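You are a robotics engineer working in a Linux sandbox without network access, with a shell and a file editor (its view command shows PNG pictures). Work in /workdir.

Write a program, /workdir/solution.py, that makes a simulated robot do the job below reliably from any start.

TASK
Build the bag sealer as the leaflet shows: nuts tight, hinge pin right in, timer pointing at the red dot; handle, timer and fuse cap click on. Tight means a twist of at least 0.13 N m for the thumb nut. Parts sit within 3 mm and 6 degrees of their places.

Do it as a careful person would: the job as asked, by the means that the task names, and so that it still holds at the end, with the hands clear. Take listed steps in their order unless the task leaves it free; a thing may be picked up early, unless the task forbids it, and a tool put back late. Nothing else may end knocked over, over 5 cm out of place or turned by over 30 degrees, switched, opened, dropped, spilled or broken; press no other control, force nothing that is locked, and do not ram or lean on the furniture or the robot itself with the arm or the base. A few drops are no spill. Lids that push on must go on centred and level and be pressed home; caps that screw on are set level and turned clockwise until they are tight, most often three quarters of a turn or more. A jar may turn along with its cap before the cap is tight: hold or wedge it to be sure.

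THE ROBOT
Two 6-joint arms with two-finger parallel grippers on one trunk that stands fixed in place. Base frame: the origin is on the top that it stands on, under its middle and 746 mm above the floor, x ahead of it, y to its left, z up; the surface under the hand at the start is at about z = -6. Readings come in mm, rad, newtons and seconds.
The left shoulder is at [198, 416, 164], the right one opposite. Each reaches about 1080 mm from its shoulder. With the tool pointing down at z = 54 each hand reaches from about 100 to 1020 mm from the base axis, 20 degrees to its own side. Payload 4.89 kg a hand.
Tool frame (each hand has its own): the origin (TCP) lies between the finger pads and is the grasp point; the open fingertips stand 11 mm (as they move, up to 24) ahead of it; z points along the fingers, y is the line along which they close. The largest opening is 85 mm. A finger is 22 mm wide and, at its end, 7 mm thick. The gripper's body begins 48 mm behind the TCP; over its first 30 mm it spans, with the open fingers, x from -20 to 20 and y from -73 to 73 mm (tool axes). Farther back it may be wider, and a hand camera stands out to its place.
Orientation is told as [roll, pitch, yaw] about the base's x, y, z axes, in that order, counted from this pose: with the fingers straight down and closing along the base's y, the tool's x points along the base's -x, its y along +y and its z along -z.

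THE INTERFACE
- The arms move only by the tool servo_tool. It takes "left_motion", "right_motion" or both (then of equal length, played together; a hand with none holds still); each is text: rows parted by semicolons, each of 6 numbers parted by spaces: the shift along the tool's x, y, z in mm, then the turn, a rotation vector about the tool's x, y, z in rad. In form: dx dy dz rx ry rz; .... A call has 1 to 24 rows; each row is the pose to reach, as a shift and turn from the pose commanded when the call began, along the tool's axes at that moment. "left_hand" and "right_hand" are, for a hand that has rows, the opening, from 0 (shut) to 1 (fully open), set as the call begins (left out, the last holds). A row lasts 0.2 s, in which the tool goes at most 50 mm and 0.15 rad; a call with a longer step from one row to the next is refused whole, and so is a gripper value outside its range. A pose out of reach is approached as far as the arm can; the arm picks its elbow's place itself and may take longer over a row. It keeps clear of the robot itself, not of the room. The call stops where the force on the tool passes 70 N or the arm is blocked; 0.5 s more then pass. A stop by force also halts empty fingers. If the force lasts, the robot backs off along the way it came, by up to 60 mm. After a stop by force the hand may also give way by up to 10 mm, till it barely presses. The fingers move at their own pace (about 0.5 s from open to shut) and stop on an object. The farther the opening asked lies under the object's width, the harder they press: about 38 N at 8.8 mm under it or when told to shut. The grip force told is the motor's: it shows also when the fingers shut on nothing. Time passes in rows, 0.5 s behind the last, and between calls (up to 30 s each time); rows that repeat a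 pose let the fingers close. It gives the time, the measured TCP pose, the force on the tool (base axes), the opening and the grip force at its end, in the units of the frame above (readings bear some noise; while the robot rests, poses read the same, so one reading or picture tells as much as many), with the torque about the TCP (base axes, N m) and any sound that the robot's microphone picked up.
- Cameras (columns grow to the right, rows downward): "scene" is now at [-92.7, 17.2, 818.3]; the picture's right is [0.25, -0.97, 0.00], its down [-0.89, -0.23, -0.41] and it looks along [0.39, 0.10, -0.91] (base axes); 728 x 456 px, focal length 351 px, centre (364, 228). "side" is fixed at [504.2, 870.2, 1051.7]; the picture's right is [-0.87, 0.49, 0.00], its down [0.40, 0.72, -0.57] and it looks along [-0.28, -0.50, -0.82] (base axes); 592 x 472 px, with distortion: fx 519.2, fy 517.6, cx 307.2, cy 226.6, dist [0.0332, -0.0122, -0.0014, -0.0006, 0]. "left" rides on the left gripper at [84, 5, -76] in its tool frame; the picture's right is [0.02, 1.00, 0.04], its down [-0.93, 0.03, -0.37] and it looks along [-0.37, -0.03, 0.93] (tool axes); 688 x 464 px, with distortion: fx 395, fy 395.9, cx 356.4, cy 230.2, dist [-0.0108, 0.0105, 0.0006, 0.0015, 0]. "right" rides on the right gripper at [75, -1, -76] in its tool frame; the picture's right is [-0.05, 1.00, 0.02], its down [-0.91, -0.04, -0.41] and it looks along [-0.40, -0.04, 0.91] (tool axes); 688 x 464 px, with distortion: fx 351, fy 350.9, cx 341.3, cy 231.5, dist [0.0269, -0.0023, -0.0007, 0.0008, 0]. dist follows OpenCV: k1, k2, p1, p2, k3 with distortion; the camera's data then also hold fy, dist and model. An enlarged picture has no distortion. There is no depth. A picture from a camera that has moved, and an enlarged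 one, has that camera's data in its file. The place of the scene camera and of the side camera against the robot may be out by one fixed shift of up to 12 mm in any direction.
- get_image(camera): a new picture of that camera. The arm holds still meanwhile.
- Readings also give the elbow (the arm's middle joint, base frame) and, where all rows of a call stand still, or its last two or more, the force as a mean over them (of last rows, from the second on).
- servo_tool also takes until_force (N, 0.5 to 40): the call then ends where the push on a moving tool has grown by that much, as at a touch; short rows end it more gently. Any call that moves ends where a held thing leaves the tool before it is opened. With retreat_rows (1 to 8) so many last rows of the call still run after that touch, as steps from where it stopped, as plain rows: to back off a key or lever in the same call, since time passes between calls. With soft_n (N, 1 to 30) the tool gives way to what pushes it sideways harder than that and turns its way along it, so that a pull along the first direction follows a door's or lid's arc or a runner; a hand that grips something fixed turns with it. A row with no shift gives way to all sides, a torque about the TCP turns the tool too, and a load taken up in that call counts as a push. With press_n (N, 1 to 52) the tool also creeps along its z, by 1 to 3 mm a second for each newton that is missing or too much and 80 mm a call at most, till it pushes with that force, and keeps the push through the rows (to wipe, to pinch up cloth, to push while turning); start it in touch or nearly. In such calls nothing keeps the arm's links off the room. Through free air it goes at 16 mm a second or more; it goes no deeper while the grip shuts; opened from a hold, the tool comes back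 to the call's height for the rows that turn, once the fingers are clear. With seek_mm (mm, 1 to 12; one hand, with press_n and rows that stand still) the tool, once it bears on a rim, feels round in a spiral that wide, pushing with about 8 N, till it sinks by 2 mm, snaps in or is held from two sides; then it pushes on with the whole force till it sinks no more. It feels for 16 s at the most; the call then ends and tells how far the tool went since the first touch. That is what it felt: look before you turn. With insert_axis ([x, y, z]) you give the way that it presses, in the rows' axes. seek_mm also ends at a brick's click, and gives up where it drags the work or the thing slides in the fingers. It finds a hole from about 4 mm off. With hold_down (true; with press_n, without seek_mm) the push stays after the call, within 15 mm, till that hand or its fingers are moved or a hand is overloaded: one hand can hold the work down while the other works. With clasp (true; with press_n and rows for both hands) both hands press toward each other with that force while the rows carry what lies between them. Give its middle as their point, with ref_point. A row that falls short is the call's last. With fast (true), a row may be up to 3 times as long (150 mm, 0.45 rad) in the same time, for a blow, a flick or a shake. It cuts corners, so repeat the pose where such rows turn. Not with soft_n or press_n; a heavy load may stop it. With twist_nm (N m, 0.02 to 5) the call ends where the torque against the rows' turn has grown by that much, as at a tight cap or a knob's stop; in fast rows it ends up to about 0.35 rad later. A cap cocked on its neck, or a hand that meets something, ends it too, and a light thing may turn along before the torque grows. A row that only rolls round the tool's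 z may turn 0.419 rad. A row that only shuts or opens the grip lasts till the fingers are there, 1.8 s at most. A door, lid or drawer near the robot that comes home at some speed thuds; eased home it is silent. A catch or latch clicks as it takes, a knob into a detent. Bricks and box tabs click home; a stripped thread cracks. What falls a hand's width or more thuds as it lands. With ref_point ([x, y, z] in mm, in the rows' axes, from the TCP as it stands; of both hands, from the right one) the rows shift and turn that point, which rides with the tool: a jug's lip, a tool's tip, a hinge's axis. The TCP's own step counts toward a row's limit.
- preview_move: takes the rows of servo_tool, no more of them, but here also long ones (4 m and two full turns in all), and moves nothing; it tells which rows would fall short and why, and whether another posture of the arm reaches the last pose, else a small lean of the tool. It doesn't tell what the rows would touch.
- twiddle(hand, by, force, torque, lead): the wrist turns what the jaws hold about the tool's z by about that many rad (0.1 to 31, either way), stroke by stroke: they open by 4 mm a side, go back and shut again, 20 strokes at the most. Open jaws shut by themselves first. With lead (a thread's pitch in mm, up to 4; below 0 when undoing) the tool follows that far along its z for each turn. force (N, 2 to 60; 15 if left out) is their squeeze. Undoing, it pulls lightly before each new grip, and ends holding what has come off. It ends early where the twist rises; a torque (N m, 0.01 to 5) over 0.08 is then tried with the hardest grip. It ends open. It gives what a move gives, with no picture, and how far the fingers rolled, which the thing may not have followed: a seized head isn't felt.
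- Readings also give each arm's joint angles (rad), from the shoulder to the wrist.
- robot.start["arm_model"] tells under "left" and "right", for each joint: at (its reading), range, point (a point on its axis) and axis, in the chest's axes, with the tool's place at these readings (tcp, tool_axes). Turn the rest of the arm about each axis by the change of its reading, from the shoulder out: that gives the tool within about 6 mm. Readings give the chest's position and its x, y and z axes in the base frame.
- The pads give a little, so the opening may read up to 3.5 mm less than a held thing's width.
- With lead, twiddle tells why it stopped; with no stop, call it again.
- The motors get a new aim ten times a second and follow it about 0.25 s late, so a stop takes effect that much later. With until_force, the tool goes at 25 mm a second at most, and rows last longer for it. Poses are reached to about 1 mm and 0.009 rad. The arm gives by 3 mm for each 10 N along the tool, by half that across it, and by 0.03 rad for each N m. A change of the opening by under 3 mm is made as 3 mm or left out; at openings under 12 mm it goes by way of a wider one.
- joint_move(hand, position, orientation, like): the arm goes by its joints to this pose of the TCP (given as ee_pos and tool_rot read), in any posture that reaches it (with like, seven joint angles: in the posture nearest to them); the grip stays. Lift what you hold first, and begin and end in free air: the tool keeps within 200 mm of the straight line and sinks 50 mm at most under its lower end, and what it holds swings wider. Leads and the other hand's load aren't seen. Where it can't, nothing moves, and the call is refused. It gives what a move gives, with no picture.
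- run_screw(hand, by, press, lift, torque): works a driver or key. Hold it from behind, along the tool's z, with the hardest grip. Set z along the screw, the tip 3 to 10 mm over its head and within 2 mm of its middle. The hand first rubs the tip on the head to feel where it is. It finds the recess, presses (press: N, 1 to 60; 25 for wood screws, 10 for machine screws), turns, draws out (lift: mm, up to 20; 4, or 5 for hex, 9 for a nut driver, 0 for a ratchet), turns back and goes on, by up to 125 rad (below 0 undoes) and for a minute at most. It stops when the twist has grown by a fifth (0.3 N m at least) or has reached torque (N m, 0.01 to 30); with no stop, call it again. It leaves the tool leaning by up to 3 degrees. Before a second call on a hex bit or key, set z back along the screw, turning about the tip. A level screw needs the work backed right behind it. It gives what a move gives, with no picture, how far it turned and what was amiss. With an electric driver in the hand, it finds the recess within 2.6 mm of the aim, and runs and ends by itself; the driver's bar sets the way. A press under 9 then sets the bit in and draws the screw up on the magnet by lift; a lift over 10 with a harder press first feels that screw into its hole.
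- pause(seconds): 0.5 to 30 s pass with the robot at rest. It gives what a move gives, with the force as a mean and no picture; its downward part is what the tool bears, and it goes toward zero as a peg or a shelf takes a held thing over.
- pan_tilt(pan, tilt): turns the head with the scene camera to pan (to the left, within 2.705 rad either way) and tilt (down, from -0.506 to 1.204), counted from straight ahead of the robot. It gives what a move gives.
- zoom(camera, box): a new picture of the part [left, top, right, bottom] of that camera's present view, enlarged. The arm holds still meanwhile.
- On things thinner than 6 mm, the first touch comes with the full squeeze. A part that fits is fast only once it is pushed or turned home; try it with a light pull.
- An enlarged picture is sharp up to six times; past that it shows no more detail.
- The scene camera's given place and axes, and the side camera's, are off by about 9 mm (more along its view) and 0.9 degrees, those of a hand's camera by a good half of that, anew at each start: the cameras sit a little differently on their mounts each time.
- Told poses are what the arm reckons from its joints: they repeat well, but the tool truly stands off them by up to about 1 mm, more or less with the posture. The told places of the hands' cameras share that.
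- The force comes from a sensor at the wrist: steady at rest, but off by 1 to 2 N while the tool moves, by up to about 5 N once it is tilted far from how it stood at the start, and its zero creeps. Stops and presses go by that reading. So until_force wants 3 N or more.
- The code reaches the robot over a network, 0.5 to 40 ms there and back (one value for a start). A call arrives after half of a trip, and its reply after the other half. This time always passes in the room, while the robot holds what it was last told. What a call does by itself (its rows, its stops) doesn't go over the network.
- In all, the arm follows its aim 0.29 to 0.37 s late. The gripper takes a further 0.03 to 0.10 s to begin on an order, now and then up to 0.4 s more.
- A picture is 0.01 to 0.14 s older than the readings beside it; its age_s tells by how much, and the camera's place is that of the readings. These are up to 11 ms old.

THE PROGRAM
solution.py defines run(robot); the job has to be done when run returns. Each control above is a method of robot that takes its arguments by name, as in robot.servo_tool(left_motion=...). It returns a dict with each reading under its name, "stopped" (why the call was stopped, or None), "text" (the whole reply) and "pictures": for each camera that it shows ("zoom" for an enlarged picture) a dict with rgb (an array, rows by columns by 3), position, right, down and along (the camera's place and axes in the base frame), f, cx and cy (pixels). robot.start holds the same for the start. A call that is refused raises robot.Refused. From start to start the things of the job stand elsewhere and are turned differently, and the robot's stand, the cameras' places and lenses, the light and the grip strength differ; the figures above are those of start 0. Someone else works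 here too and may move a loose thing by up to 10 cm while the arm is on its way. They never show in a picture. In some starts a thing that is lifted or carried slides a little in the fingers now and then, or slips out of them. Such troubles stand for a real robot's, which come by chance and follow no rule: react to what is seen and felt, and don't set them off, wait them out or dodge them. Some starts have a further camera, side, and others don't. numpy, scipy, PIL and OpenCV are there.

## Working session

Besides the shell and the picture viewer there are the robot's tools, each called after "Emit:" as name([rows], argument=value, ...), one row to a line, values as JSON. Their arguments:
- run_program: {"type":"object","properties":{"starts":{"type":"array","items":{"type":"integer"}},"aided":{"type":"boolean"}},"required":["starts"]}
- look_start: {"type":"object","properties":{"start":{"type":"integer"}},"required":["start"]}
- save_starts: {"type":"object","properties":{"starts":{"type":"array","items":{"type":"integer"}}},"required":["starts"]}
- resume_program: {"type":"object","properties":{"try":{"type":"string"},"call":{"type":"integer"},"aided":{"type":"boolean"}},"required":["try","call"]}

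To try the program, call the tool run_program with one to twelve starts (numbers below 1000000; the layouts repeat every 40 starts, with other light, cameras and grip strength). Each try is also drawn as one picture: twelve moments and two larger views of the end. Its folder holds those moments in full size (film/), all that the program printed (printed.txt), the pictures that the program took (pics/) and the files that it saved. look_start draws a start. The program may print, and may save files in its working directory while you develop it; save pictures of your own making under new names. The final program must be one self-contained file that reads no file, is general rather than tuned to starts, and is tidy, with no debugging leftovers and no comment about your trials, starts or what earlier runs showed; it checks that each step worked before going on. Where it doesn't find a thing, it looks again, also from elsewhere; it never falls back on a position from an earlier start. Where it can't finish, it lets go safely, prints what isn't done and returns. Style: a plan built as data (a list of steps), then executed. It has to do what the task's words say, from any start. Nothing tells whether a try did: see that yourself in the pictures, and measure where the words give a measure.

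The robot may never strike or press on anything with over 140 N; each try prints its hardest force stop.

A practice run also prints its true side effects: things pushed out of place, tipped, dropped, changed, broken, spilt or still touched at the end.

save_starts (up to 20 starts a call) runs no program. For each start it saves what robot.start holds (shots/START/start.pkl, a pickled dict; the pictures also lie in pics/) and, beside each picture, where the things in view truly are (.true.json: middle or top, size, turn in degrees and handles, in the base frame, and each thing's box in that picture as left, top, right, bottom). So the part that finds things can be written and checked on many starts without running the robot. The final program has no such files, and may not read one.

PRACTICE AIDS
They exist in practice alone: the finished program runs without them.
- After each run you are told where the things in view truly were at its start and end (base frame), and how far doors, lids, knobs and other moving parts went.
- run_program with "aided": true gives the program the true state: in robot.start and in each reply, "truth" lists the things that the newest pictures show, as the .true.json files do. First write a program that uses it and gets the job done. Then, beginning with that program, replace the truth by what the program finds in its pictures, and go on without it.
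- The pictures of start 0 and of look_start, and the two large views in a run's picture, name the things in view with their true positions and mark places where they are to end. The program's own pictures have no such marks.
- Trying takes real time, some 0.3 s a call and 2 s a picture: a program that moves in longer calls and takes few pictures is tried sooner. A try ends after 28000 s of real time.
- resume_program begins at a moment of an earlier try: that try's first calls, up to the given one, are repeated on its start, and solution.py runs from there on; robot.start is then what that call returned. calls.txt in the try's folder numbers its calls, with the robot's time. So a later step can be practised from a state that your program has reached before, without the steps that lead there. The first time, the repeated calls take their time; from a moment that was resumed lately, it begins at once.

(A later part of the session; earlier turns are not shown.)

Emit:
run_program(starts=[560,534,535,536,538,539,540,541,542,543,544,545])

```text
start 560: the program ran to its end; ended at 1928 s after 1002 calls; force stops 0; side effects: none; picture: runs/029_start560/film.png
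truly, at the start (base frame, mm): sealer body middle [275.0, 157.0, 42.0], turned 40.0 degrees; insulating bar middle [192.0, -113.0, 15.0], turned -6.0 degrees; heating strip middle [356.0, 377.0, 12.0], turned -172.0 degrees; non-stick cover middle [201.0, -178.0, 12.0], turned -14.0 degrees; clamp strip middle [364.0, 464.0, 12.0], turned -178.0 degrees; clamp strip middle [355.0, 419.0, 12.0], turned 5.0 degrees; ceramic fuse middle [373.0, 509.0, 17.0], turned -130.0 degrees; pressure arm middle [171.0, -275.0, 25.0], turned -6.0 degrees; hinge pin middle [487.0, 493.0, 9.0], turned -91.0 degrees; thumb nut middle [225.0, 452.0, 8.0], turned 21.0 degrees; thumb nut middle [261.0, 565.0, 8.0], turned -123.0 degrees; thumb nut middle [288.0, 538.0, 8.0], turned -158.0 degrees; thumb nut middle [249.0, 580.0, 8.0], turned 26.0 degrees; fuse cap middle [446.0, 537.0, 13.0], turned -167.0 degrees; timer knob middle [504.0, 413.0, 11.0], turned -68.0 degrees; arm handle middle [514.0, 555.0, 17.0], turned 16.0 degrees
truly, at the end (base frame, mm): sealer body middle [272.0, 160.0, 42.0], turned 40.0 degrees; insulating bar middle [242.0, 159.0, 47.0], turned 40.0 degrees; heating strip middle [242.0, 159.0, 55.0], turned -140.0 degrees; non-stick cover middle [242.0, 160.0, 52.0], turned 40.0 degrees; clamp strip middle [227.0, 177.0, 53.0], turned -140.0 degrees; clamp strip middle [257.0, 142.0, 53.0], turned 40.0 degrees; ceramic fuse middle [207.0, 50.0, 63.0], turned 177.0 degrees; pressure arm middle [257.0, 171.0, 77.0], turned 41.0 degrees; hinge pin middle [352.0, 247.0, 75.0], turned 40.0 degrees; thumb nut middle [207.0, 99.0, 61.0], turned 129.0 degrees; thumb nut middle [308.0, 184.0, 61.0], turned -148.0 degrees; thumb nut middle [277.0, 220.0, 61.0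], turned -109.0 degrees; thumb nut middle [176.0, 135.0, 61.0], turned 63.0 degrees; fuse cap middle [207.0, 50.0, 71.0], turned 123.0 degrees; timer knob middle [278.0, 117.0, 58.0], turned 41.0 degrees; arm handle middle [177.0, 103.0, 101.0], turned 35.0 degrees
thumb nut: it is no longer where it was seen
pressure arm: it is no longer where it was seen
The bag sealer is built.

start 534: the program ran to its end; ended at 1870 s after 1003 calls; force stops 0; side effects: none; picture: runs/029_start534/film.png
truly, at the start (base frame, mm): sealer body middle [331.0, -158.0, 47.0], turned 110.0 degrees; insulating bar middle [340.0, -383.0, 19.0], turned -174.0 degrees; heating strip middle [353.0, 74.0, 16.0], turned 21.0 degrees; non-stick cover middle [317.0, -473.0, 16.0], turned -3.0 degrees; clamp strip middle [339.0, 168.0, 16.0], turned 24.0 degrees; clamp strip middle [347.0, 127.0, 16.0], turned 32.0 degrees; ceramic fuse middle [310.0, 213.0, 21.0], turned -47.0 degrees; pressure arm middle [227.0, -592.0, 27.0], turned -163.0 degrees; hinge pin middle [466.0, 216.0, 13.0], turned -82.0 degrees; thumb nut middle [223.0, 107.0, 12.0], turned 174.0 degrees; thumb nut middle [184.0, 295.0, 3.0], turned -169.0 degrees; thumb nut middle [229.0, 227.0, 12.0], turned 173.0 degrees; thumb nut middle [263.0, 250.0, 12.0], turned 157.0 degrees; fuse cap middle [328.0, 249.0, 17.0], turned 107.0 degrees; timer knob middle [368.0, 245.0, 14.0], turned -36.0 degrees; arm handle middle [489.0, 153.0, 21.0], turned -13.0 degrees
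truly, at the end (base frame, mm): sealer body middle [329.0, -158.0, 47.0], turned 110.0 degrees; insulating bar middle [319.0, -187.0, 53.0], turned 110.0 degrees; heating strip middle [320.0, -187.0, 61.0], turned -70.0 degrees; non-stick cover middle [320.0, -187.0, 57.0], turned -70.0 degrees; clamp strip middle [296.0, -197.0, 58.0], turned -70.0 degrees; clamp strip middle [343.0, -179.0, 58.0], turned -70.0 degrees; ceramic fuse middle [413.0, -260.0, 69.0], turned -30.0 degrees; pressure arm middle [313.0, -169.0, 83.0], turned 111.0 degrees; hinge pin middle [274.0, -50.0, 81.0], turned 110.0 degrees; thumb nut middle [366.0, -243.0, 67.0], turned -63.0 degrees; thumb nut middle [320.0, -260.0, 67.0], turned -17.0 degrees; thumb nut middle [273.0, -132.0, 67.0], turned -31.0 degrees; thumb nut middle [319.0, -115.0, 67.0], turned -138.0 degrees; fuse cap middle [413.0, -260.0, 77.0], turned 113.0 degrees; timer knob middle [374.0, -168.0, 63.0], turned 111.0 degrees; arm handle middle [351.0, -270.0, 108.0], turned 57.0 degrees
The bag sealer is built.

start 535: the program ran to its end; ended at 2003 s after 1052 calls; force stops 0; side effects: none; picture: runs/029_start535/film.png
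truly, at the start (base frame, mm): sealer body middle [327.0, -158.0, 44.0], turned -120.0 degrees; insulating bar middle [358.0, -401.0, 17.0], turned -162.0 degrees; heating strip middle [321.0, 77.0, 13.0], turned -162.0 degrees; non-stick cover middle [371.0, -478.0, 13.0], turned 23.0 degrees; clamp strip middle [293.0, 162.0, 14.0], turned -165.0 degrees; clamp strip middle [307.0, 124.0, 14.0], turned -168.0 degrees; ceramic fuse middle [269.0, 209.0, 19.0], turned 64.0 degrees; pressure arm middle [395.0, -549.0, 26.0], turned 16.0 degrees; hinge pin middle [409.0, 229.0, 10.0], turned -74.0 degrees; thumb nut middle [167.0, 143.0, 9.0], turned -76.0 degrees; thumb nut middle [197.0, 215.0, 9.0], turned 112.0 degrees; thumb nut middle [237.0, 200.0, 9.0], turned -74.0 degrees; thumb nut middle [179.0, 273.0, 0.0], turned 180.0 degrees; fuse cap middle [156.0, 7.0, 6.0], turned -15.0 degrees; timer knob middle [327.0, 290.0, 12.0], turned 135.0 degrees; arm handle middle [441.0, 292.0, 10.0], turned -116.0 degrees
truly, at the end (base frame, mm): sealer body middle [326.0, -158.0, 44.0], turned -120.0 degrees; insulating bar middle [356.0, -146.0, 50.0], turned -120.0 degrees; heating strip middle [356.0, -146.0, 58.0], turned -120.0 degrees; non-stick cover middle [355.0, -146.0, 54.0], turned 60.0 degrees; clamp strip middle [376.0, -159.0, 55.0], turned -120.0 degrees; clamp strip middle [334.0, -134.0, 55.0], turned -120.0 degrees; ceramic fuse middle [351.0, -29.0, 66.0], turned 68.0 degrees; pressure arm middle [346.0, -164.0, 80.0], turned -120.0 degrees; hinge pin middle [278.0, -268.0, 78.0], turned -121.0 degrees; thumb nut middle [368.0, -76.0, 64.0], turned -131.0 degrees; thumb nut middle [300.0, -193.0, 64.0], turned 27.0 degrees; thumb nut middle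 [342.0, -217.0, 64.0], turned -168.0 degrees; thumb nut middle [410.0, -100.0, 64.0], turned 0.0 degrees; fuse cap middle [351.0, -29.0, 74.0], turned 93.0 degrees; timer knob middle [306.0, -118.0, 60.0], turned -119.0 degrees; arm handle middle [400.0, -71.0, 105.0], turned -128.0 degrees
insulating bar: it has slipped out of the fingers
clamp strip: it has slipped out of the fingers
thumb nut: it is no longer where it was seen
thumb nut: the fingers met something beside it
thumb nut: the fingers met something beside it
thumb nut: the fingers met something beside it
thumb nut: the fingers met something beside it
The bag sealer is built.

start 536: the program ran to its end; ended at 1868 s after 971 calls; force stops 0; side effects: none; picture: runs/029_start536/film.png
truly, at the start (base frame, mm): sealer body middle [323.0, -26.0, 46.0], turned 11.0 degrees; insulating bar middle [304.0, -273.0, 20.0], turned -7.0 degrees; heating strip middle [367.0, 154.0, 16.0], turned 0.0 degrees; non-stick cover middle [295.0, -347.0, 16.0], turned -6.0 degrees; clamp strip middle [377.0, 236.0, 17.0], turned -15.0 degrees; clamp strip middle [371.0, 197.0, 17.0], turned 170.0 degrees; ceramic fuse middle [393.0, 273.0, 21.0], turned -149.0 degrees; pressure arm middle [183.0, -271.0, 27.0], turned -98.0 degrees; hinge pin middle [504.0, 249.0, 13.0], turned -99.0 degrees; thumb nut middle [195.0, 335.0, 4.0], turned -80.0 degrees; thumb nut middle [276.0, 324.0, 12.0], turned -17.0 degrees; thumb nut middle [317.0, 310.0, 12.0], turned 27.0 degrees; thumb nut middle [324.0, 383.0, 4.0], turned -145.0 degrees; fuse cap middle [427.0, 285.0, 18.0], turned 176.0 degrees; timer knob middle [515.0, 172.0, 15.0], turned -136.0 degrees; arm handle middle [378.0, 349.0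, 21.0], turned -151.0 degrees
truly, at the end (base frame, mm): sealer body middle [322.0, -24.0, 46.0], turned 11.0 degrees; insulating bar middle [295.0, -10.0, 52.0], turned 11.0 degrees; heating strip middle [296.0, -10.0, 60.0], turned 11.0 degrees; non-stick cover middle [296.0, -10.0, 56.0], turned 11.0 degrees; clamp strip middle [291.0, 13.0, 57.0], turned 11.0 degrees; clamp strip middle [300.0, -33.0, 57.0], turned -169.0 degrees; ceramic fuse middle [212.0, -87.0, 68.0], turned 148.0 degrees; pressure arm middle [315.0, -7.0, 81.0], turned 11.0 degrees; hinge pin middle [435.0, 12.0, 79.0], turned 11.0 degrees; thumb nut middle [365.0, -21.0, 65.0], turned 60.0 degrees; thumb nut middle [356.0, 25.0, 65.0], turned 62.0 degrees; thumb nut middle [235.0, -45.0, 65.0], turned 115.0 degrees; thumb nut middle [227.0, 1.0, 65.0], turned -19.0 degrees; fuse cap middle [212.0, -87.0, 75.0], turned 101.0 degrees; timer knob middle [306.0, -64.0, 62.0], turned 10.0 degrees; arm handle middle [213.0, -26.0, 105.0], turned 104.0 degrees
heating strip: it has slipped out of the fingers
The bag sealer is built.

start 538: the program ran to its end; ended at 1982 s after 1054 calls; force stops 0; side effects: none; picture: runs/029_start538/film.png
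truly, at the start (base frame, mm): sealer body middle [316.0, -8.0, 49.0], turned 178.0 degrees; insulating bar middle [419.0, -302.0, 22.0], turned -173.0 degrees; heating strip middle [331.0, 115.0, 18.0], turned -169.0 degrees; non-stick cover middle [417.0, -390.0, 18.0], turned 6.0 degrees; clamp strip middle [321.0, 204.0, 19.0], turned 17.0 degrees; clamp strip middle [328.0, 156.0, 19.0], turned 7.0 degrees; ceramic fuse middle [316.0, 239.0, 24.0], turned -100.0 degrees; pressure arm middle [437.0, -546.0, 9.0], turned -169.0 degrees; hinge pin middle [442.0, 253.0, 15.0], turned -82.0 degrees; thumb nut middle [217.0, 162.0, 14.0], turned 140.0 degrees; thumb nut middle [197.0, 286.0, 14.0], turned 152.0 degrees; thumb nut middle [310.0, 308.0, 14.0], turned 17.0 degrees; thumb nut middle [246.0, 305.0, 14.0], turned 1.0 degrees; fuse cap middle [229.0, 330.0, 11.0], turned 96.0 degrees; timer knob middle [278.0, 320.0, 17.0], turned -100.0 degrees; arm handle middle [473.0, 214.0, 24.0], turned 19.0 degrees
truly, at the end (base frame, mm): sealer body middle [314.0, -9.0, 49.0], turned 178.0 degrees; heating strip middle [338.0, -28.0, 63.0], turned 178.0 degrees; non-stick cover middle [337.0, -29.0, 59.0], turned -2.0 degrees; clamp strip middle [337.0, -52.0, 60.0], turned -2.0 degrees; clamp strip middle [339.0, -5.0, 60.0], turned -2.0 degrees; ceramic fuse middle [439.0, 30.0, 72.0], turned -96.0 degrees; pressure arm middle [319.0, -28.0, 84.0], turned 178.0 degrees; hinge pin middle [195.0, -20.0, 83.0], turned 178.0 degrees; thumb nut middle [406.0, -6.0, 68.0], turned 56.0 degrees; thumb nut middle [270.0, -51.0, 68.0], turned 80.0 degrees; thumb nut middle [405.0, -54.0, 68.0], turned -124.0 degrees; thumb nut middle [271.0, -3.0, 68.0], turned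 144.0 degrees; fuse cap middle [439.0, 30.0, 79.0], turned 146.0 degrees; timer knob middle [340.0, 28.0, 65.0], turned 179.0 degrees; arm handle middle [425.0, -31.0, 109.0], turned -6.0 degrees; arm board middle [418.0, -400.0, 15.0], turned -84.0 degrees
thumb nut: the body no longer stands where it stood
pressure arm: the fingers met something beside it
The bag sealer is built.

start 539: the program ran to its end; ended at 1751 s after 941 calls; force stops 0; side effects: none; picture: runs/029_start539/film.png
truly, at the start (base frame, mm): sealer body middle [414.0, 21.0, 48.0], turned 158.0 degrees; insulating bar middle [282.0, -146.0, 20.0], turned 6.0 degrees; heating strip middle [421.0, 261.0, 17.0], turned -171.0 degrees; non-stick cover middle [291.0, -224.0, 16.0], turned 6.0 degrees; clamp strip middle [423.0, 346.0, 17.0], turned 17.0 degrees; clamp strip middle [420.0, 300.0, 17.0], turned 15.0 degrees; ceramic fuse middle [407.0, 380.0, 22.0], turned -76.0 degrees; pressure arm middle [307.0, -313.0, 28.0], turned 22.0 degrees; hinge pin middle [554.0, 375.0, 13.0], turned -93.0 degrees; thumb nut middle [265.0, 398.0, 7.0], turned -84.0 degrees; thumb nut middle [300.0, 453.0, 12.0], turned 123.0 degrees; thumb nut middle [333.0, 403.0, 12.0], turned 75.0 degrees; thumb nut middle [370.0, 460.0, 12.0], turned 10.0 degrees; fuse cap middle [555.0, 255.0, 18.0], turned -52.0 degrees; timer knob middle [540.0, 320.0, 15.0], turned -172.0 degrees; arm handle middle [458.0, 398.0, 22.0], turned -7.0 degrees
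truly, at the end (base frame, mm): sealer body middle [413.0, 20.0, 48.0], turned 158.0 degrees; insulating bar middle [428.0, -7.0, 54.0], turned -22.0 degrees; heating strip middle [429.0, -7.0, 62.0], turned 158.0 degrees; non-stick cover middle [428.0, -7.0, 58.0], turned -22.0 degrees; clamp strip middle [419.0, -30.0, 59.0], turned -22.0 degrees; clamp strip middle [438.0, 16.0, 59.0], turned -22.0 degrees; ceramic fuse middle [546.0, 14.0, 70.0], turned -74.0 degrees; pressure arm middle [410.0, 0.0, 84.0], turned 158.0 degrees; hinge pin middle [295.0, 53.0, 83.0], turned 158.0 degrees; thumb nut middle [355.0, -4.0, 68.0], turned -92.0 degrees; thumb nut middle [374.0, 42.0, 68.0], turned 119.0 degrees; thumb nut middle [502.0, -10.0, 68.0], turned 145.0 degrees; thumb nut middle [483.0, -56.0, 68.0], turned 78.0 degrees; fuse cap middle [546.0, 13.0, 78.0], turned -22.0 degrees; timer knob middle [450.0, 47.0, 64.0], turned 158.0 degrees; arm handle middle [511.0, -41.0, 110.0], turned -172.0 degrees
The bag sealer is built.

start 540: the program ran to its end; ended at 1743 s after 975 calls; force stops 0; side effects: none; picture: runs/029_start540/film.png
truly, at the start (base frame, mm): sealer body middle [309.0, 47.0, 45.0], turned 175.0 degrees; insulating bar middle [311.0, -198.0, 18.0], turned 169.0 degrees; heating strip middle [412.0, 288.0, 15.0], turned 5.0 degrees; non-stick cover middle [316.0, -260.0, 15.0], turned -9.0 degrees; clamp strip middle [424.0, 370.0, 15.0], turned 3.0 degrees; clamp strip middle [416.0, 329.0, 15.0], turned -178.0 degrees; ceramic fuse middle [418.0, 419.0, 20.0], turned 110.0 degrees; pressure arm middle [299.0, -342.0, 29.0], turned -9.0 degrees; hinge pin middle [549.0, 381.0, 12.0], turned -99.0 degrees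; thumb nut middle [258.0, 452.0, 2.0], turned 81.0 degrees; thumb nut middle [270.0, 486.0, 2.0], turned -42.0 degrees; thumb nut middle [390.0, 439.0, 11.0], turned 59.0 degrees; thumb nut middle [373.0, 522.0, 2.0], turned 68.0 degrees; fuse cap middle [287.0, 410.0, 16.0], turned 137.0 degrees; timer knob middle [244.0, 366.0, 5.0], turned -169.0 degrees; arm handle middle [556.0, 302.0, 20.0], turned 133.0 degrees
truly, at the end (base frame, mm): sealer body middle [308.0, 46.0, 45.0], turned 175.0 degrees; insulating bar middle [330.0, 25.0, 50.0], turned 175.0 degrees; heating strip middle [330.0, 25.0, 58.0], turned -5.0 degrees; non-stick cover middle [330.0, 26.0, 54.0], turned -5.0 degrees; clamp strip middle [328.0, 2.0, 55.0], turned -5.0 degrees; clamp strip middle [332.0, 48.0, 55.0], turned 175.0 degrees; ceramic fuse middle [431.0, 75.0, 66.0], turned 102.0 degrees; pressure arm middle [312.0, 27.0, 79.0], turned 175.0 degrees; hinge pin middle [193.0, 43.0, 78.0], turned 174.0 degrees; thumb nut middle [263.0, 8.0, 63.0], turned -3.0 degrees; thumb nut middle [267.0, 54.0, 63.0], turned -166.0 degrees; thumb nut middle [397.0, 42.0, 63.0], turned -90.0 degrees; thumb nut middle [393.0, -4.0, 63.0], turned -43.0 degrees; fuse cap middle [431.0, 75.0, 73.0], turned 143.0 degrees; timer knob middle [335.0, 80.0, 60.0], turned 175.0 degrees; arm handle middle [414.0, 17.0, 103.0], turned 174.0 degrees
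thumb nut: it has slipped out of the fingers
pressure arm: it bears 5 mm short of its seat
The bag sealer is built.

start 541: the program ran to its end; ended at 1680 s after 896 calls; force stops 0; side effects: none; picture: runs/029_start541/film.png
truly, at the start (base frame, mm): sealer body middle [302.0, -22.0, 43.0], turned -169.0 degrees; insulating bar middle [374.0, -265.0, 15.0], turned -169.0 degrees; heating strip middle [270.0, 141.0, 12.0], turned -156.0 degrees; non-stick cover middle [367.0, -350.0, 12.0], turned 4.0 degrees; clamp strip middle [229.0, 221.0, 12.0], turned 23.0 degrees; clamp strip middle [251.0, 175.0, 12.0], turned 18.0 degrees; ceramic fuse middle [182.0, 269.0, 17.0], turned -122.0 degrees; pressure arm middle [369.0, -422.0, 25.0], turned 11.0 degrees; hinge pin middle [332.0, 306.0, 9.0], turned -63.0 degrees; thumb nut middle [144.0, 130.0, 8.0], turned -98.0 degrees; thumb nut middle [83.0, 239.0, 8.0], turned -121.0 degrees; thumb nut middle [140.0, 252.0, 8.0], turned -159.0 degrees; fuse cap middle [300.0, 346.0, 13.0], turned 178.0 degrees; timer knob middle [258.0, 332.0, 11.0], turned -105.0 degrees; arm handle middle [109.0, 167.0, 17.0], turned 125.0 degrees; leaflet middle [622.0, -18.0, 126.0], turned -80.0 degrees
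truly, at the end (base frame, mm): sealer body middle [302.0, -23.0, 43.0], turned -169.0 degrees; insulating bar middle [329.0, -37.0, 49.0], turned -169.0 degrees; heating strip middle [330.0, -37.0, 57.0], turned -169.0 degrees; non-stick cover middle [330.0, -37.0, 54.0], turned 11.0 degrees; clamp strip middle [334.0, -61.0, 54.0], turned 11.0 degrees; clamp strip middle [325.0, -13.0, 54.0], turned 11.0 degrees; ceramic fuse middle [417.0, 44.0, 66.0], turned -93.0 degrees; pressure arm middle [311.0, -41.0, 79.0], turned -169.0 degrees; hinge pin middle [186.0, -60.0, 78.0], turned -169.0 degrees; thumb nut middle [392.0, 0.0, 63.0], turned 148.0 degrees; thumb nut middle [258.0, -26.0, 63.0], turned 83.0 degrees; thumb nut middle [267.0, -74.0, 63.0], turned 82.0 degrees; thumb nut middle [401.0, -48.0, 63.0], turned -28.0 degrees; fuse cap middle [416.0, 44.0, 73.0], turned 146.0 degrees; timer knob middle [318.0, 20.0, 59.0], turned -168.0 degrees; arm handle middle [417.0, -21.0, 104.0], turned 123.0 degrees
The bag sealer is built.

start 542: the program ran to its end; ended at 1868 s after 1031 calls; force stops 0; side effects: none; picture: runs/029_start542/film.png
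truly, at the start (base frame, mm): sealer body middle [283.0, -144.0, 41.0], turned -6.0 degrees; insulating bar middle [302.0, -342.0, 13.0], turned -169.0 degrees; heating strip middle [337.0, 68.0, 10.0], turned 17.0 degrees; non-stick cover middle [306.0, -428.0, 9.0], turned 14.0 degrees; clamp strip middle [321.0, 151.0, 10.0], turned 10.0 degrees; clamp strip middle [330.0, 112.0, 10.0], turned 12.0 degrees; ceramic fuse middle [336.0, 192.0, 15.0], turned -94.0 degrees; pressure arm middle [323.0, -514.0, 25.0], turned 14.0 degrees; hinge pin middle [445.0, 210.0, 6.0], turned -80.0 degrees; thumb nut middle [214.0, 194.0, 5.0], turned -46.0 degrees; thumb nut middle [186.0, 232.0, 5.0], turned 48.0 degrees; thumb nut middle [254.0, 176.0, 5.0], turned -40.0 degrees; thumb nut middle [362.0, 242.0, 5.0], turned -35.0 degrees; fuse cap middle [193.0, 311.0, 2.0], turned 14.0 degrees; timer knob middle [439.0, 246.0, 8.0], turned 151.0 degrees; arm handle middle [211.0, 77.0, 15.0], turned 54.0 degrees
truly, at the end (base frame, mm): sealer body middle [282.0, -145.0, 41.0], turned -6.0 degrees; insulating bar middle [260.0, -123.0, 46.0], turned 174.0 degrees; heating strip middle [260.0, -123.0, 54.0], turned -6.0 degrees; non-stick cover middle [260.0, -123.0, 51.0], turned -6.0 degrees; clamp strip middle [263.0, -99.0, 51.0], turned -6.0 degrees; clamp strip middle [257.0, -147.0, 51.0], turned -6.0 degrees; ceramic fuse middle [155.0, -174.0, 63.0], turned -98.0 degrees; pressure arm middle [280.0, -125.0, 76.0], turned -6.0 degrees; hinge pin middle [403.0, -143.0, 74.0], turned -7.0 degrees; thumb nut middle [330.0, -106.0, 60.0], turned -114.0 degrees; thumb nut middle [195.0, -92.0, 60.0], turned 8.0 degrees; thumb nut middle [190.0, -140.0, 60.0],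 turned -94.0 degrees; thumb nut middle [325.0, -154.0, 60.0], turned 130.0 degrees; fuse cap middle [155.0, -175.0, 70.0], turned 53.0 degrees; timer knob middle [254.0, -180.0, 56.0], turned -4.0 degrees; arm handle middle [174.0, -113.0, 101.0], turned 63.0 degrees
non-stick cover: it has swung in the fingers
fuse cap: it is no longer where it was seen
The bag sealer is built.

start 543: the program ran to its end; ended at 1696 s after 974 calls; force stops 0; side effects: none; picture: runs/029_start543/film.png
truly, at the start (base frame, mm): sealer body middle [315.0, -43.0, 44.0], turned -27.0 degrees; insulating bar middle [323.0, -307.0, 17.0], turned -173.0 degrees; heating strip middle [366.0, 151.0, 14.0], turned -174.0 degrees; non-stick cover middle [332.0, -388.0, 13.0], turned 16.0 degrees; clamp strip middle [356.0, 242.0, 14.0], turned -176.0 degrees; clamp strip middle [365.0, 193.0, 14.0], turned 179.0 degrees; ceramic fuse middle [354.0, 277.0, 19.0], turned 173.0 degrees; pressure arm middle [353.0, -482.0, 24.0], turned -2.0 degrees; hinge pin middle [480.0, 285.0, 10.0], turned -84.0 degrees; thumb nut middle [233.0, 243.0, 9.0], turned 66.0 degrees; thumb nut middle [231.0, 363.0, 1.0], turned 93.0 degrees; thumb nut middle [316.0, 297.0, 9.0], turned 73.0 degrees; thumb nut middle [285.0, 322.0, 9.0], turned -32.0 degrees; fuse cap middle [256.0, 284.0, 15.0], turned -111.0 degrees; timer knob middle [460.0, 350.0, 12.0], turned 75.0 degrees; arm handle middle [487.0, 197.0, 19.0], turned 9.0 degrees
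truly, at the end (base frame, mm): sealer body middle [314.0, -44.0, 44.0], turned -27.0 degrees; insulating bar middle [301.0, -15.0, 49.0], turned 153.0 degrees; heating strip middle [301.0, -16.0, 58.0], turned 153.0 degrees; non-stick cover middle [301.0, -16.0, 54.0], turned -27.0 degrees; clamp strip middle [312.0, 5.0, 55.0], turned 153.0 degrees; clamp strip middle [290.0, -38.0, 55.0], turned 153.0 degrees; ceramic fuse middle [186.0, -25.0, 66.0], turned -141.0 degrees; pressure arm middle [319.0, -24.0, 79.0], turned -28.0 degrees; hinge pin middle [426.0, -86.0, 78.0], turned -27.0 degrees; thumb nut middle [231.0, -6.0, 63.0], turned 39.0 degrees; thumb nut middle [252.0, 36.0, 63.0], turned -1.0 degrees; thumb nut middle [372.0, -25.0, 63.0], turned 26.0 degrees; thumb nut middle [350.0, -67.0, 63.0], turned -18.0 degrees; fuse cap middle [185.0, -25.0, 73.0], turned -95.0 degrees; timer knob middle [275.0, -66.0, 60.0], turned -27.0 degrees; arm handle middle [225.0, 25.0, 104.0], turned -110.0 degrees
The bag sealer is built.

start 544: the program ran to its end; ended at 1689 s after 948 calls; force stops 0; side effects: none; picture: runs/029_start544/film.png
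truly, at the start (base frame, mm): sealer body middle [356.0, 97.0, 44.0], turned -82.0 degrees; insulating bar middle [267.0, -186.0, 17.0], turned -10.0 degrees; heating strip middle [349.0, 279.0, 14.0], turned 168.0 degrees; non-stick cover middle [277.0, -246.0, 14.0], turned -6.0 degrees; clamp strip middle [355.0, 367.0, 14.0], turned 178.0 degrees; clamp strip middle [353.0, 327.0, 14.0], turned 178.0 degrees; ceramic fuse middle [341.0, 415.0, 19.0], turned 17.0 degrees; pressure arm middle [264.0, -330.0, 28.0], turned -6.0 degrees; hinge pin middle [479.0, 394.0, 10.0], turned -93.0 degrees; thumb nut middle [221.0, 399.0, 9.0], turned 122.0 degrees; thumb nut middle [248.0, 478.0, 9.0], turned -111.0 degrees; thumb nut middle [364.0, 443.0, 9.0], turned -104.0 degrees; thumb nut middle [294.0, 476.0, 9.0], turned -63.0 degrees; fuse cap middle [491.0, 328.0, 15.0], turned 21.0 degrees; timer knob middle [433.0, 425.0, 12.0], turned -155.0 degrees; arm handle middle [396.0, 514.0, 10.0], turned -15.0 degrees
truly, at the end (base frame, mm): sealer body middle [354.0, 98.0, 44.0], turned -81.0 degrees; insulating bar middle [369.0, 124.0, 49.0], turned 99.0 degrees; heating strip middle [370.0, 124.0, 57.0], turned -81.0 degrees; non-stick cover middle [370.0, 125.0, 54.0], turned 98.0 degrees; clamp strip middle [392.0, 127.0, 54.0], turned 99.0 degrees; clamp strip middle [345.0, 121.0, 54.0], turned 98.0 degrees; ceramic fuse middle [295.0, 211.0, 65.0], turned 45.0 degrees; pressure arm middle [372.0, 105.0, 78.0], turned -82.0 degrees; hinge pin middle [385.0, -16.0, 77.0], turned -81.0 degrees; thumb nut middle [336.0, 186.0, 62.0], turned 61.0 degrees; thumb nut middle [383.0, 192.0, 62.0], turned 139.0 degrees; thumb nut middle [402.0, 62.0, 62.0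], turned 34.0 degrees; thumb nut middle [356.0, 56.0, 62.0], turned 75.0 degrees; fuse cap middle [296.0, 211.0, 74.0], turned 50.0 degrees; timer knob middle [314.0, 116.0, 59.0], turned -81.0 degrees; arm handle middle [357.0, 207.0, 102.0], turned -27.0 degrees
The bag sealer is built.

start 545: the program ran to its end; ended at 1848 s after 1032 calls; force stops 0; side effects: none; picture: runs/029_start545/film.png
truly, at the start (base frame, mm): sealer body middle [331.0, 154.0, 39.0], turned 174.0 degrees; insulating bar middle [194.0, -55.0, 13.0], turned 174.0 degrees; heating strip middle [395.0, 300.0, 9.0], turned -3.0 degrees; non-stick cover middle [213.0, -141.0, 9.0], turned 3.0 degrees; clamp strip middle [404.0, 382.0, 10.0], turned -8.0 degrees; clamp strip middle [399.0, 343.0, 10.0], turned 178.0 degrees; ceramic fuse middle [410.0, 450.0, 14.0], turned 158.0 degrees; pressure arm middle [235.0, -250.0, 20.0], turned 111.0 degrees; hinge pin middle [530.0, 404.0, 6.0], turned -96.0 degrees; thumb nut middle [284.0, 351.0, 5.0], turned -166.0 degrees; thumb nut middle [304.0, 463.0, 5.0], turned 143.0 degrees; thumb nut middle [363.0, 436.0, 5.0], turned -89.0 degrees; thumb nut middle [366.0, 540.0, -3.0], turned 16.0 degrees; fuse cap middle [513.0, 351.0, 11.0], turned 170.0 degrees; timer knob middle [475.0, 407.0, 8.0], turned 156.0 degrees; arm handle middle [511.0, 484.0, 14.0], turned 93.0 degrees
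truly, at the end (base frame, mm): sealer body middle [330.0, 154.0, 39.0], turned 174.0 degrees; insulating bar middle [351.0, 133.0, 44.0], turned -6.0 degrees; heating strip middle [351.0, 133.0, 52.0], turned -6.0 degrees; non-stick cover middle [351.0, 134.0, 49.0], turned -6.0 degrees; clamp strip middle [348.0, 110.0, 49.0], turned -7.0 degrees; clamp strip middle [354.0, 156.0, 49.0], turned 173.0 degrees; ceramic fuse middle [453.0, 182.0, 61.0], turned 158.0 degrees; pressure arm middle [333.0, 135.0, 73.0], turned 174.0 degrees; hinge pin middle [214.0, 153.0, 72.0], turned 173.0 degrees; thumb nut middle [418.0, 149.0, 58.0], turned -113.0 degrees; thumb nut middle [289.0, 164.0, 58.0], turned 129.0 degrees; thumb nut middle [283.0, 118.0, 58.0], turned -107.0 degrees; thumb nut middle [413.0, 103.0, 58.0], turned -115.0 degrees; fuse cap middle [453.0, 182.0, 68.0], turned 156.0 degrees; timer knob middle [357.0, 188.0, 55.0], turned 174.0 degrees; arm handle middle [435.0, 124.0, 98.0], turned 154.0 degrees
timer knob: the fingers met something beside it
timer knob: it is no longer where it was seen
The bag sealer is built.
```

```bash
cd /workdir; md5sum solution.py old/final_b.py; wc -l solution.py; ls; ls -d */ | head -50; cat dev/chk.py; grep -n -E "open\(|np\.load|pickle|truth|DEV|imwrite|\.save\(" solution.py | head
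```

```text
b8e97c956bd4721a638aebd614991ca0  solution.py
b8e97c956bd4721a638aebd614991ca0  old/final_b.py
2523 solution.py
__pycache__
dev
old
pics
runs
shots
solution.py
src
start0
__pycache__/
dev/
old/
pics/
runs/
shots/
src/
start0/
import sys, numpy as np
N='bar strip cover clamp clamp fuse arm pin nut nut nut nut cap knob handle'.split()
# middles relative to the body's middle, in model units
REF=dict(bar=[(-24,20,5.5)],strip=[(-24,20,14)],cover=[(-24,20,10.5)],clamp=[(-24,-5,11),(-24,45,11)],fuse=[(-127,-44,22.7)],arm=[(-4.5,20,36.3)],pin=[(125,15,35)],
  nut=[(x,y,20) for x in(-95,47) for y in(-5,45)],cap=[(-127,-44,30.5)],knob=[(-24,-39,16.5)],handle=[(-116,20,62.5)])
for line in sys.stdin:
    if not line.strip(): continue
    v=list(map(float,line.split())); s=int(v[0]); P=np.reshape(v[1:],(-1,4)); b=P[0]; a=np.radians(b[3])
    R=np.array([[np.cos(a),np.sin(a),0],[-np.sin(a),np.cos(a),0],[0,0,1]]); L=(P[1:,:3]-b[:3])@R.T
    sc=(L[7,0]-L[12,0])/252
    E=np.array([min((l-sc*np.array(r) for r in REF[n]),key=np.linalg.norm) for n,l in zip(N,L)])
    d=np.linalg.norm(E,axis=1); w=d.argmax()
    ya={n:abs((y-b[3]+p/2)%p-p/2) for n,y in zip(N,P[1:,3]) for p in [dict(bar=180,strip=180,cover=180,clamp=180,arm=360,knob=360,pin=360).get(n)] if p}
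    print(s,'scale %.3f'%sc,'worst %.1f'%d[w],N[w],E[w].round(1),'| max dz %.1f'%abs(E[:,2]).max(),'pin out %.1f'%-E[7,1],'| yaw',max(ya.values()),max(ya,key=ya.get))
```

```bash
cd /workdir; ls -dt $(find . -maxdepth 3 -type d -name '*029*') | head -30
```

```text
./runs/029_start560
./runs/029_start538
./runs/029_start535
./runs/029_start539
./runs/029_start536
./runs/029_start534
./runs/029_start545
./runs/029_start542
./runs/029_start544
./runs/029_start540
./runs/029_start541
./runs/029_start543
```

```bash
cd /workdir; ls runs/029_start535 runs/029_start535/film; for d in runs/029_start*; do echo "== $d"; cat $d/printed.txt; done
```

```text
runs/029_start535:
calls.txt
film
film.png
pics
printed.txt
solution.py

runs/029_start535/film:
00_0s.png
01_49s.png
02_106s.png
03_167s.png
04_268s.png
05_375s.png
06_597s.png
07_877s.png
08_1171s.png
09_1375s.png
10_1740s.png
11_2003s.png
== runs/029_start534
The bag sealer is built.
== runs/029_start535
insulating bar: it has slipped out of the fingers
clamp strip: it has slipped out of the fingers
thumb nut: it is no longer where it was seen
thumb nut: the fingers met something beside it
thumb nut: the fingers met something beside it
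thumb nut: the fingers met something beside it
thumb nut: the fingers met something beside it
The bag sealer is built.
== runs/029_start536
heating strip: it has slipped out of the fingers
The bag sealer is built.
== runs/029_start538
thumb nut: the body no longer stands where it stood
pressure arm: the fingers met something beside it
The bag sealer is built.
== runs/029_start539
The bag sealer is built.
== runs/029_start540
thumb nut: it has slipped out of the fingers
pressure arm: it bears 5 mm short of its seat
The bag sealer is built.
== runs/029_start541
The bag sealer is built.
== runs/029_start542
non-stick cover: it has swung in the fingers
fuse cap: it is no longer where it was seen
The bag sealer is built.
== runs/029_start543
The bag sealer is built.
== runs/029_start544
The bag sealer is built.
== runs/029_start545
timer knob: the fingers met something beside it
timer knob: it is no longer where it was seen
The bag sealer is built.
== runs/029_start560
thumb nut: it is no longer where it was seen
pressure arm: it is no longer where it was seen
The bag sealer is built.
```

View /workdir/runs/029_start535/film.png

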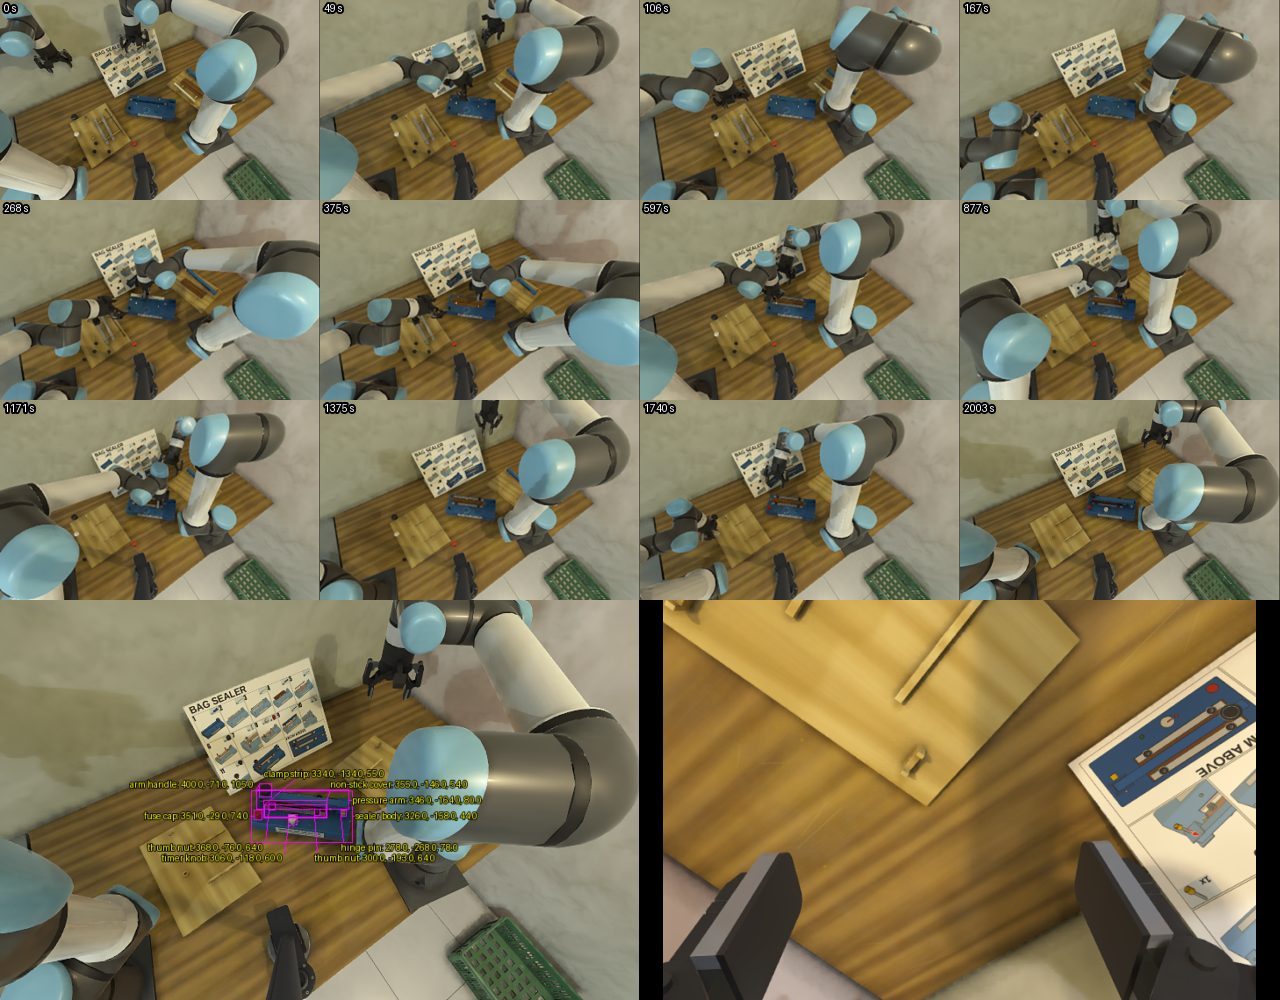

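View /workdir/runs/029_start538/film.png

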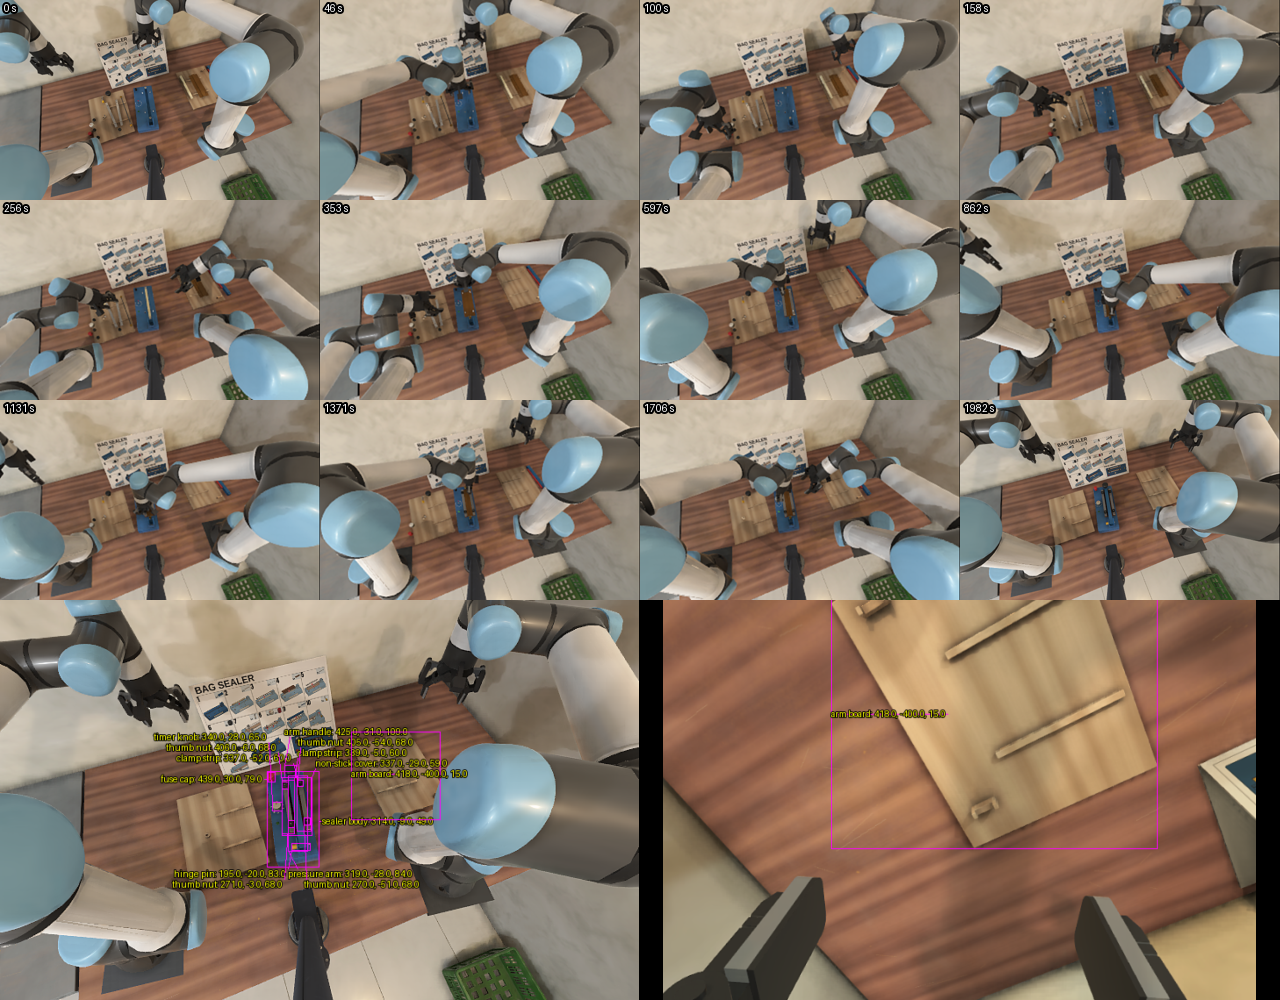

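```bash
cd /workdir; head -c 2500 runs/029_start538/calls.txt; echo; wc -l runs/029_start538/calls.txt; grep -n -i -E "twiddle|twist|click" runs/029_start538/calls.txt | cut -c1-260 | head -40; grep -n -E "^(def|class) |^PLAN" solution.py | tail -90
```

```text
1 5.8 s servo_tool
2 5.9 s get_image
3 9.4 s servo_tool
4 9.4 s get_image
5 9.7 s zoom
6 9.8 s zoom
7 13.8 s servo_tool
8 13.8 s get_image
9 14.1 s zoom
10 14.1 s zoom
11 17.7 s servo_tool
12 17.7 s get_image
13 18.0 s zoom
14 18.1 s zoom
15 20.9 s servo_tool
16 20.9 s get_image
17 21.2 s zoom
18 21.2 s zoom
19 24.9 s servo_tool
20 24.9 s get_image
21 25.2 s zoom
22 25.2 s zoom
23 27.8 s servo_tool
24 32.0 s servo_tool
25 32.0 s get_image
26 37.5 s servo_tool
27 37.5 s get_image
28 37.8 s zoom
29 37.8 s zoom
30 41.9 s servo_tool
31 41.9 s get_image
32 42.2 s zoom
33 42.2 s zoom
34 45.9 s servo_tool
35 45.9 s get_image
36 46.1 s zoom
37 46.1 s zoom
38 49.8 s servo_tool
39 49.8 s get_image
40 50.1 s zoom
41 50.1 s zoom
42 53.8 s servo_tool
43 53.8 s get_image
44 54.1 s zoom
45 54.1 s zoom
46 58.8 s servo_tool
47 62.8 s servo_tool
48 62.8 s get_image
49 65.3 s servo_tool
50 65.3 s get_image
51 67.8 s servo_tool
52 67.8 s get_image
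53 71.2 s servo_tool
54 71.2 s get_image
55 73.3 s servo_tool
56 73.3 s get_image
57 75.4 s servo_tool
58 75.4 s get_image
59 79.5 s servo_tool
60 79.5 s get_image
61 81.6 s servo_tool
62 81.6 s get_image
63 83.7 s servo_tool
64 83.7 s get_image
65 86.2 s servo_tool
66 86.3 s get_image
67 88.0 s servo_tool
68 88.0 s get_image
69 91.3 s servo_tool
70 91.3 s get_image
71 95.7 s servo_tool
72 95.7 s zoom
73 100.0 s servo_tool
74 100.0 s zoom
75 100.0 s zoom
76 100.1 s zoom
77 108.8 s servo_tool
78 108.8 s zoom
79 111.9 s servo_tool
80 112.0 s zoom
81 112.0 s zoom
82 112.0 s zoom
83 118.7 s servo_tool
84 118.7 s zoom
85 121.6 s servo_tool
86 121.7 s zoom
87 121.7 s zoom
88 121.7 s zoom
89 125.7 s servo_tool
90 125.7 s zoom
91 128.3 s servo_tool
92 128.3 s zoom
93 128.3 s zoom
94 128.4 s zoom
95 133.5 s servo_tool
96 133.6 s zoom
97 136.1 s servo_tool
98 136.1 s zoom
99 136.2 s zoom
100 136.2 s zoom
101 144.0 s servo_tool
102 144.0 s zoom
103 146.6 s servo_tool
104 146.6 s zoom
105 146.6 s zoom
106 146.6 s zoom
107 158.2 s servo_tool
108 158.2 s zoom
109 160.4 s servo_tool
110 160.4 s zoom
111 160.4 s zoom
112 160.5 s zoom
113 164.1 s servo_tool
114 164.1 s zoom
115 167.0 s servo_tool
116 167.0 s zoom
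117 171.4 s servo_tool
118 171.4 s zoom
119 174.2 s servo_tool
120 174.2 s zoom
121 178.8 s servo_tool
122 178.8 s zoom
123 180.9 s servo_tool
124 180.9 s zoom
125 184.8 s servo_tool
126 184.8 s zoom
127 187.4 s servo_tool
128 187.4 s zoom
129 191.4 s servo_tool
130 191.5 s zoom
131 193.9 s servo_tool
132 194.0 s zoom
133 196.9 s servo_tool
1054 runs/029_start538/calls.txt
464:464 554.3 s twiddle
468:468 597.2 s twiddle
471:471 639.0 s twiddle
475:475 681.5 s twiddle
478:478 709.8 s twiddle
527:527 817.4 s twiddle
530:530 859.5 s twiddle
534:534 903.1 s twiddle
536:536 943.9 s twiddle
540:540 973.0 s twiddle
592:592 1090.8 s twiddle
594:594 1131.5 s twiddle
598:598 1174.3 s twiddle
600:600 1214.9 s twiddle
602:602 1241.9 s twiddle
627:627 1288.4 s twiddle
668:668 1371.4 s twiddle
671:671 1413.6 s twiddle
677:677 1458.8 s twiddle
680:680 1500.6 s twiddle
682:682 1527.8 s twiddle
683:def find_leaflet(view, table):
707:def opened(width, extra):
711:def between(start, goal, share):
716:def straight(start, goal, stride=ROW_SHIFT, swing=ROW_TURN):
722:class Rig:
1047:class Grasp:
1054:class Kind:
1071:def grasps_at(tips, back, across, width, cost):
1080:def long_grasps(k, middle, width, depths, up=EZ, across=EY, places=(0, -14, 14, -28, 28), aside=0):
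1087:def side_grasps(k, middle, half_width, height):
1093:def round_grasps(k, radius, low, high, centre, usual=0):
1110:def catalogue(k):
1150:def hand_points(gap):
1161:def clearance(points, things, enough=5.0):
1175:class Part:
1185:class Bench:
1258:def spot_body(view, table, leaflet):
1279:def easy_view(rig, hand, point, distance, yaw, pitch):
1288:def fit_body_roughly(bench, view, guesses):
1302:def find_body(bench, hand):
1324:def align_room(bench):
1341:def sight_body(bench, hand):
1350:def solve_camera(bench, sightings):
1365:def calibrate(bench, hand):
1390:def set_up(rig):
1409:def resting(kind, pose):
1416:def fit_part(kind, pose, views, blinds, reaches=(4, 2, 1, 0.5), sag=0.0, known=True):
1439:def fit_held(kind, poses, tool, views, blinds):
1453:def backing(kind, fit, views, blinds):
1459:def close_ups(bench, hand, kind, pose, border=6.0):
1470:def with_pointer(kind, pose, views):
1487:def mouth_shows(kind, pose, view, blinds):
1504:def oriented(kind, pose, views, blinds):
1529:def ground_of(view, height):
1535:def tints(view):
1564:def spots(xs, ys):
1568:def hoop(*radii):
1572:def oblong_look(tint, half_length, beside):
1578:def blob_look(tint, within, beyond):
1608:class Chart:
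1662:def look_down(bench, point, distance=330, unlike=EZ):
1679:def look_again(bench, hand, point, way):
1695:def rests(kind, hint, leaning=False):
1709:def recognise(bench, kinds, hint, views):
1732:def ledges_near(bench, part, views):
1753:def examine(bench, name, hint):
1780:def take_stock(bench, views, on_body):
1796:def search(bench, names):
1817:def load_of(kind, hold):
1822:def posture_cost(rig, hand, poses, load=None, most_lean=MOST_LEAN):
1832:def crowding_cost(clear):
1836:def seating(bench, step, hand, hold, width, limit=np.inf, twins=None):
1860:def handing(bench, step, hand, hold, width, limit=np.inf, places=EXCHANGES):
1884:def bare_places(bench, kind):
1900:def layings(kind, hold):
1913:def takings(bench, part):
1930:class Choice:
1938:def finger_room(goal, width, things, ledges):
1948:def choose(bench, part, onward):
1975:def pick(bench, part, choice):
2031:def let_go(bench, part, carrier="table"):
2037:def set_down(bench, part, step=None):
2059:def lying_over(bench, part):
2067:def fetch(bench, part, step):
2082:def watch(bench, hand, kind, pose, poses):
2109:def both_views(bench, hand, part):
2133:def follow_base(bench, base, views):
2142:def measure(bench, part, step, guesses=()):
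2158:def nearest_twin(kind, pose):
2162:def misfit(bench, part, step):
2171:def inspect(bench, part, step, proud=1.3):
2197:def set_in(bench, part, step, twin):
2251:def deliver(bench, part, step):
2270:def reach(bench, part, poses, gap, turns=(0,)):
2292:def press(bench, part, point, force, done=lambda height: False):
2308:def require(bench, part, holds, complaint):
2315:def bed(bench, part, step):
2328:def screw(bench, part, step):
2352:def sink(bench, part, step):
2365:def click(bench, part, step):
2379:def drive(bench, part, step):
2405:class Step:
2420:PLAN = [
2435:def follow_body(bench):
2443:def find(bench, step):
2460:def note_losses(bench):
2466:def recover(bench, troubles):
2475:def carry_out(bench, step):
2502:def clear_hands(rig, bench):
2512:def run(robot):
```

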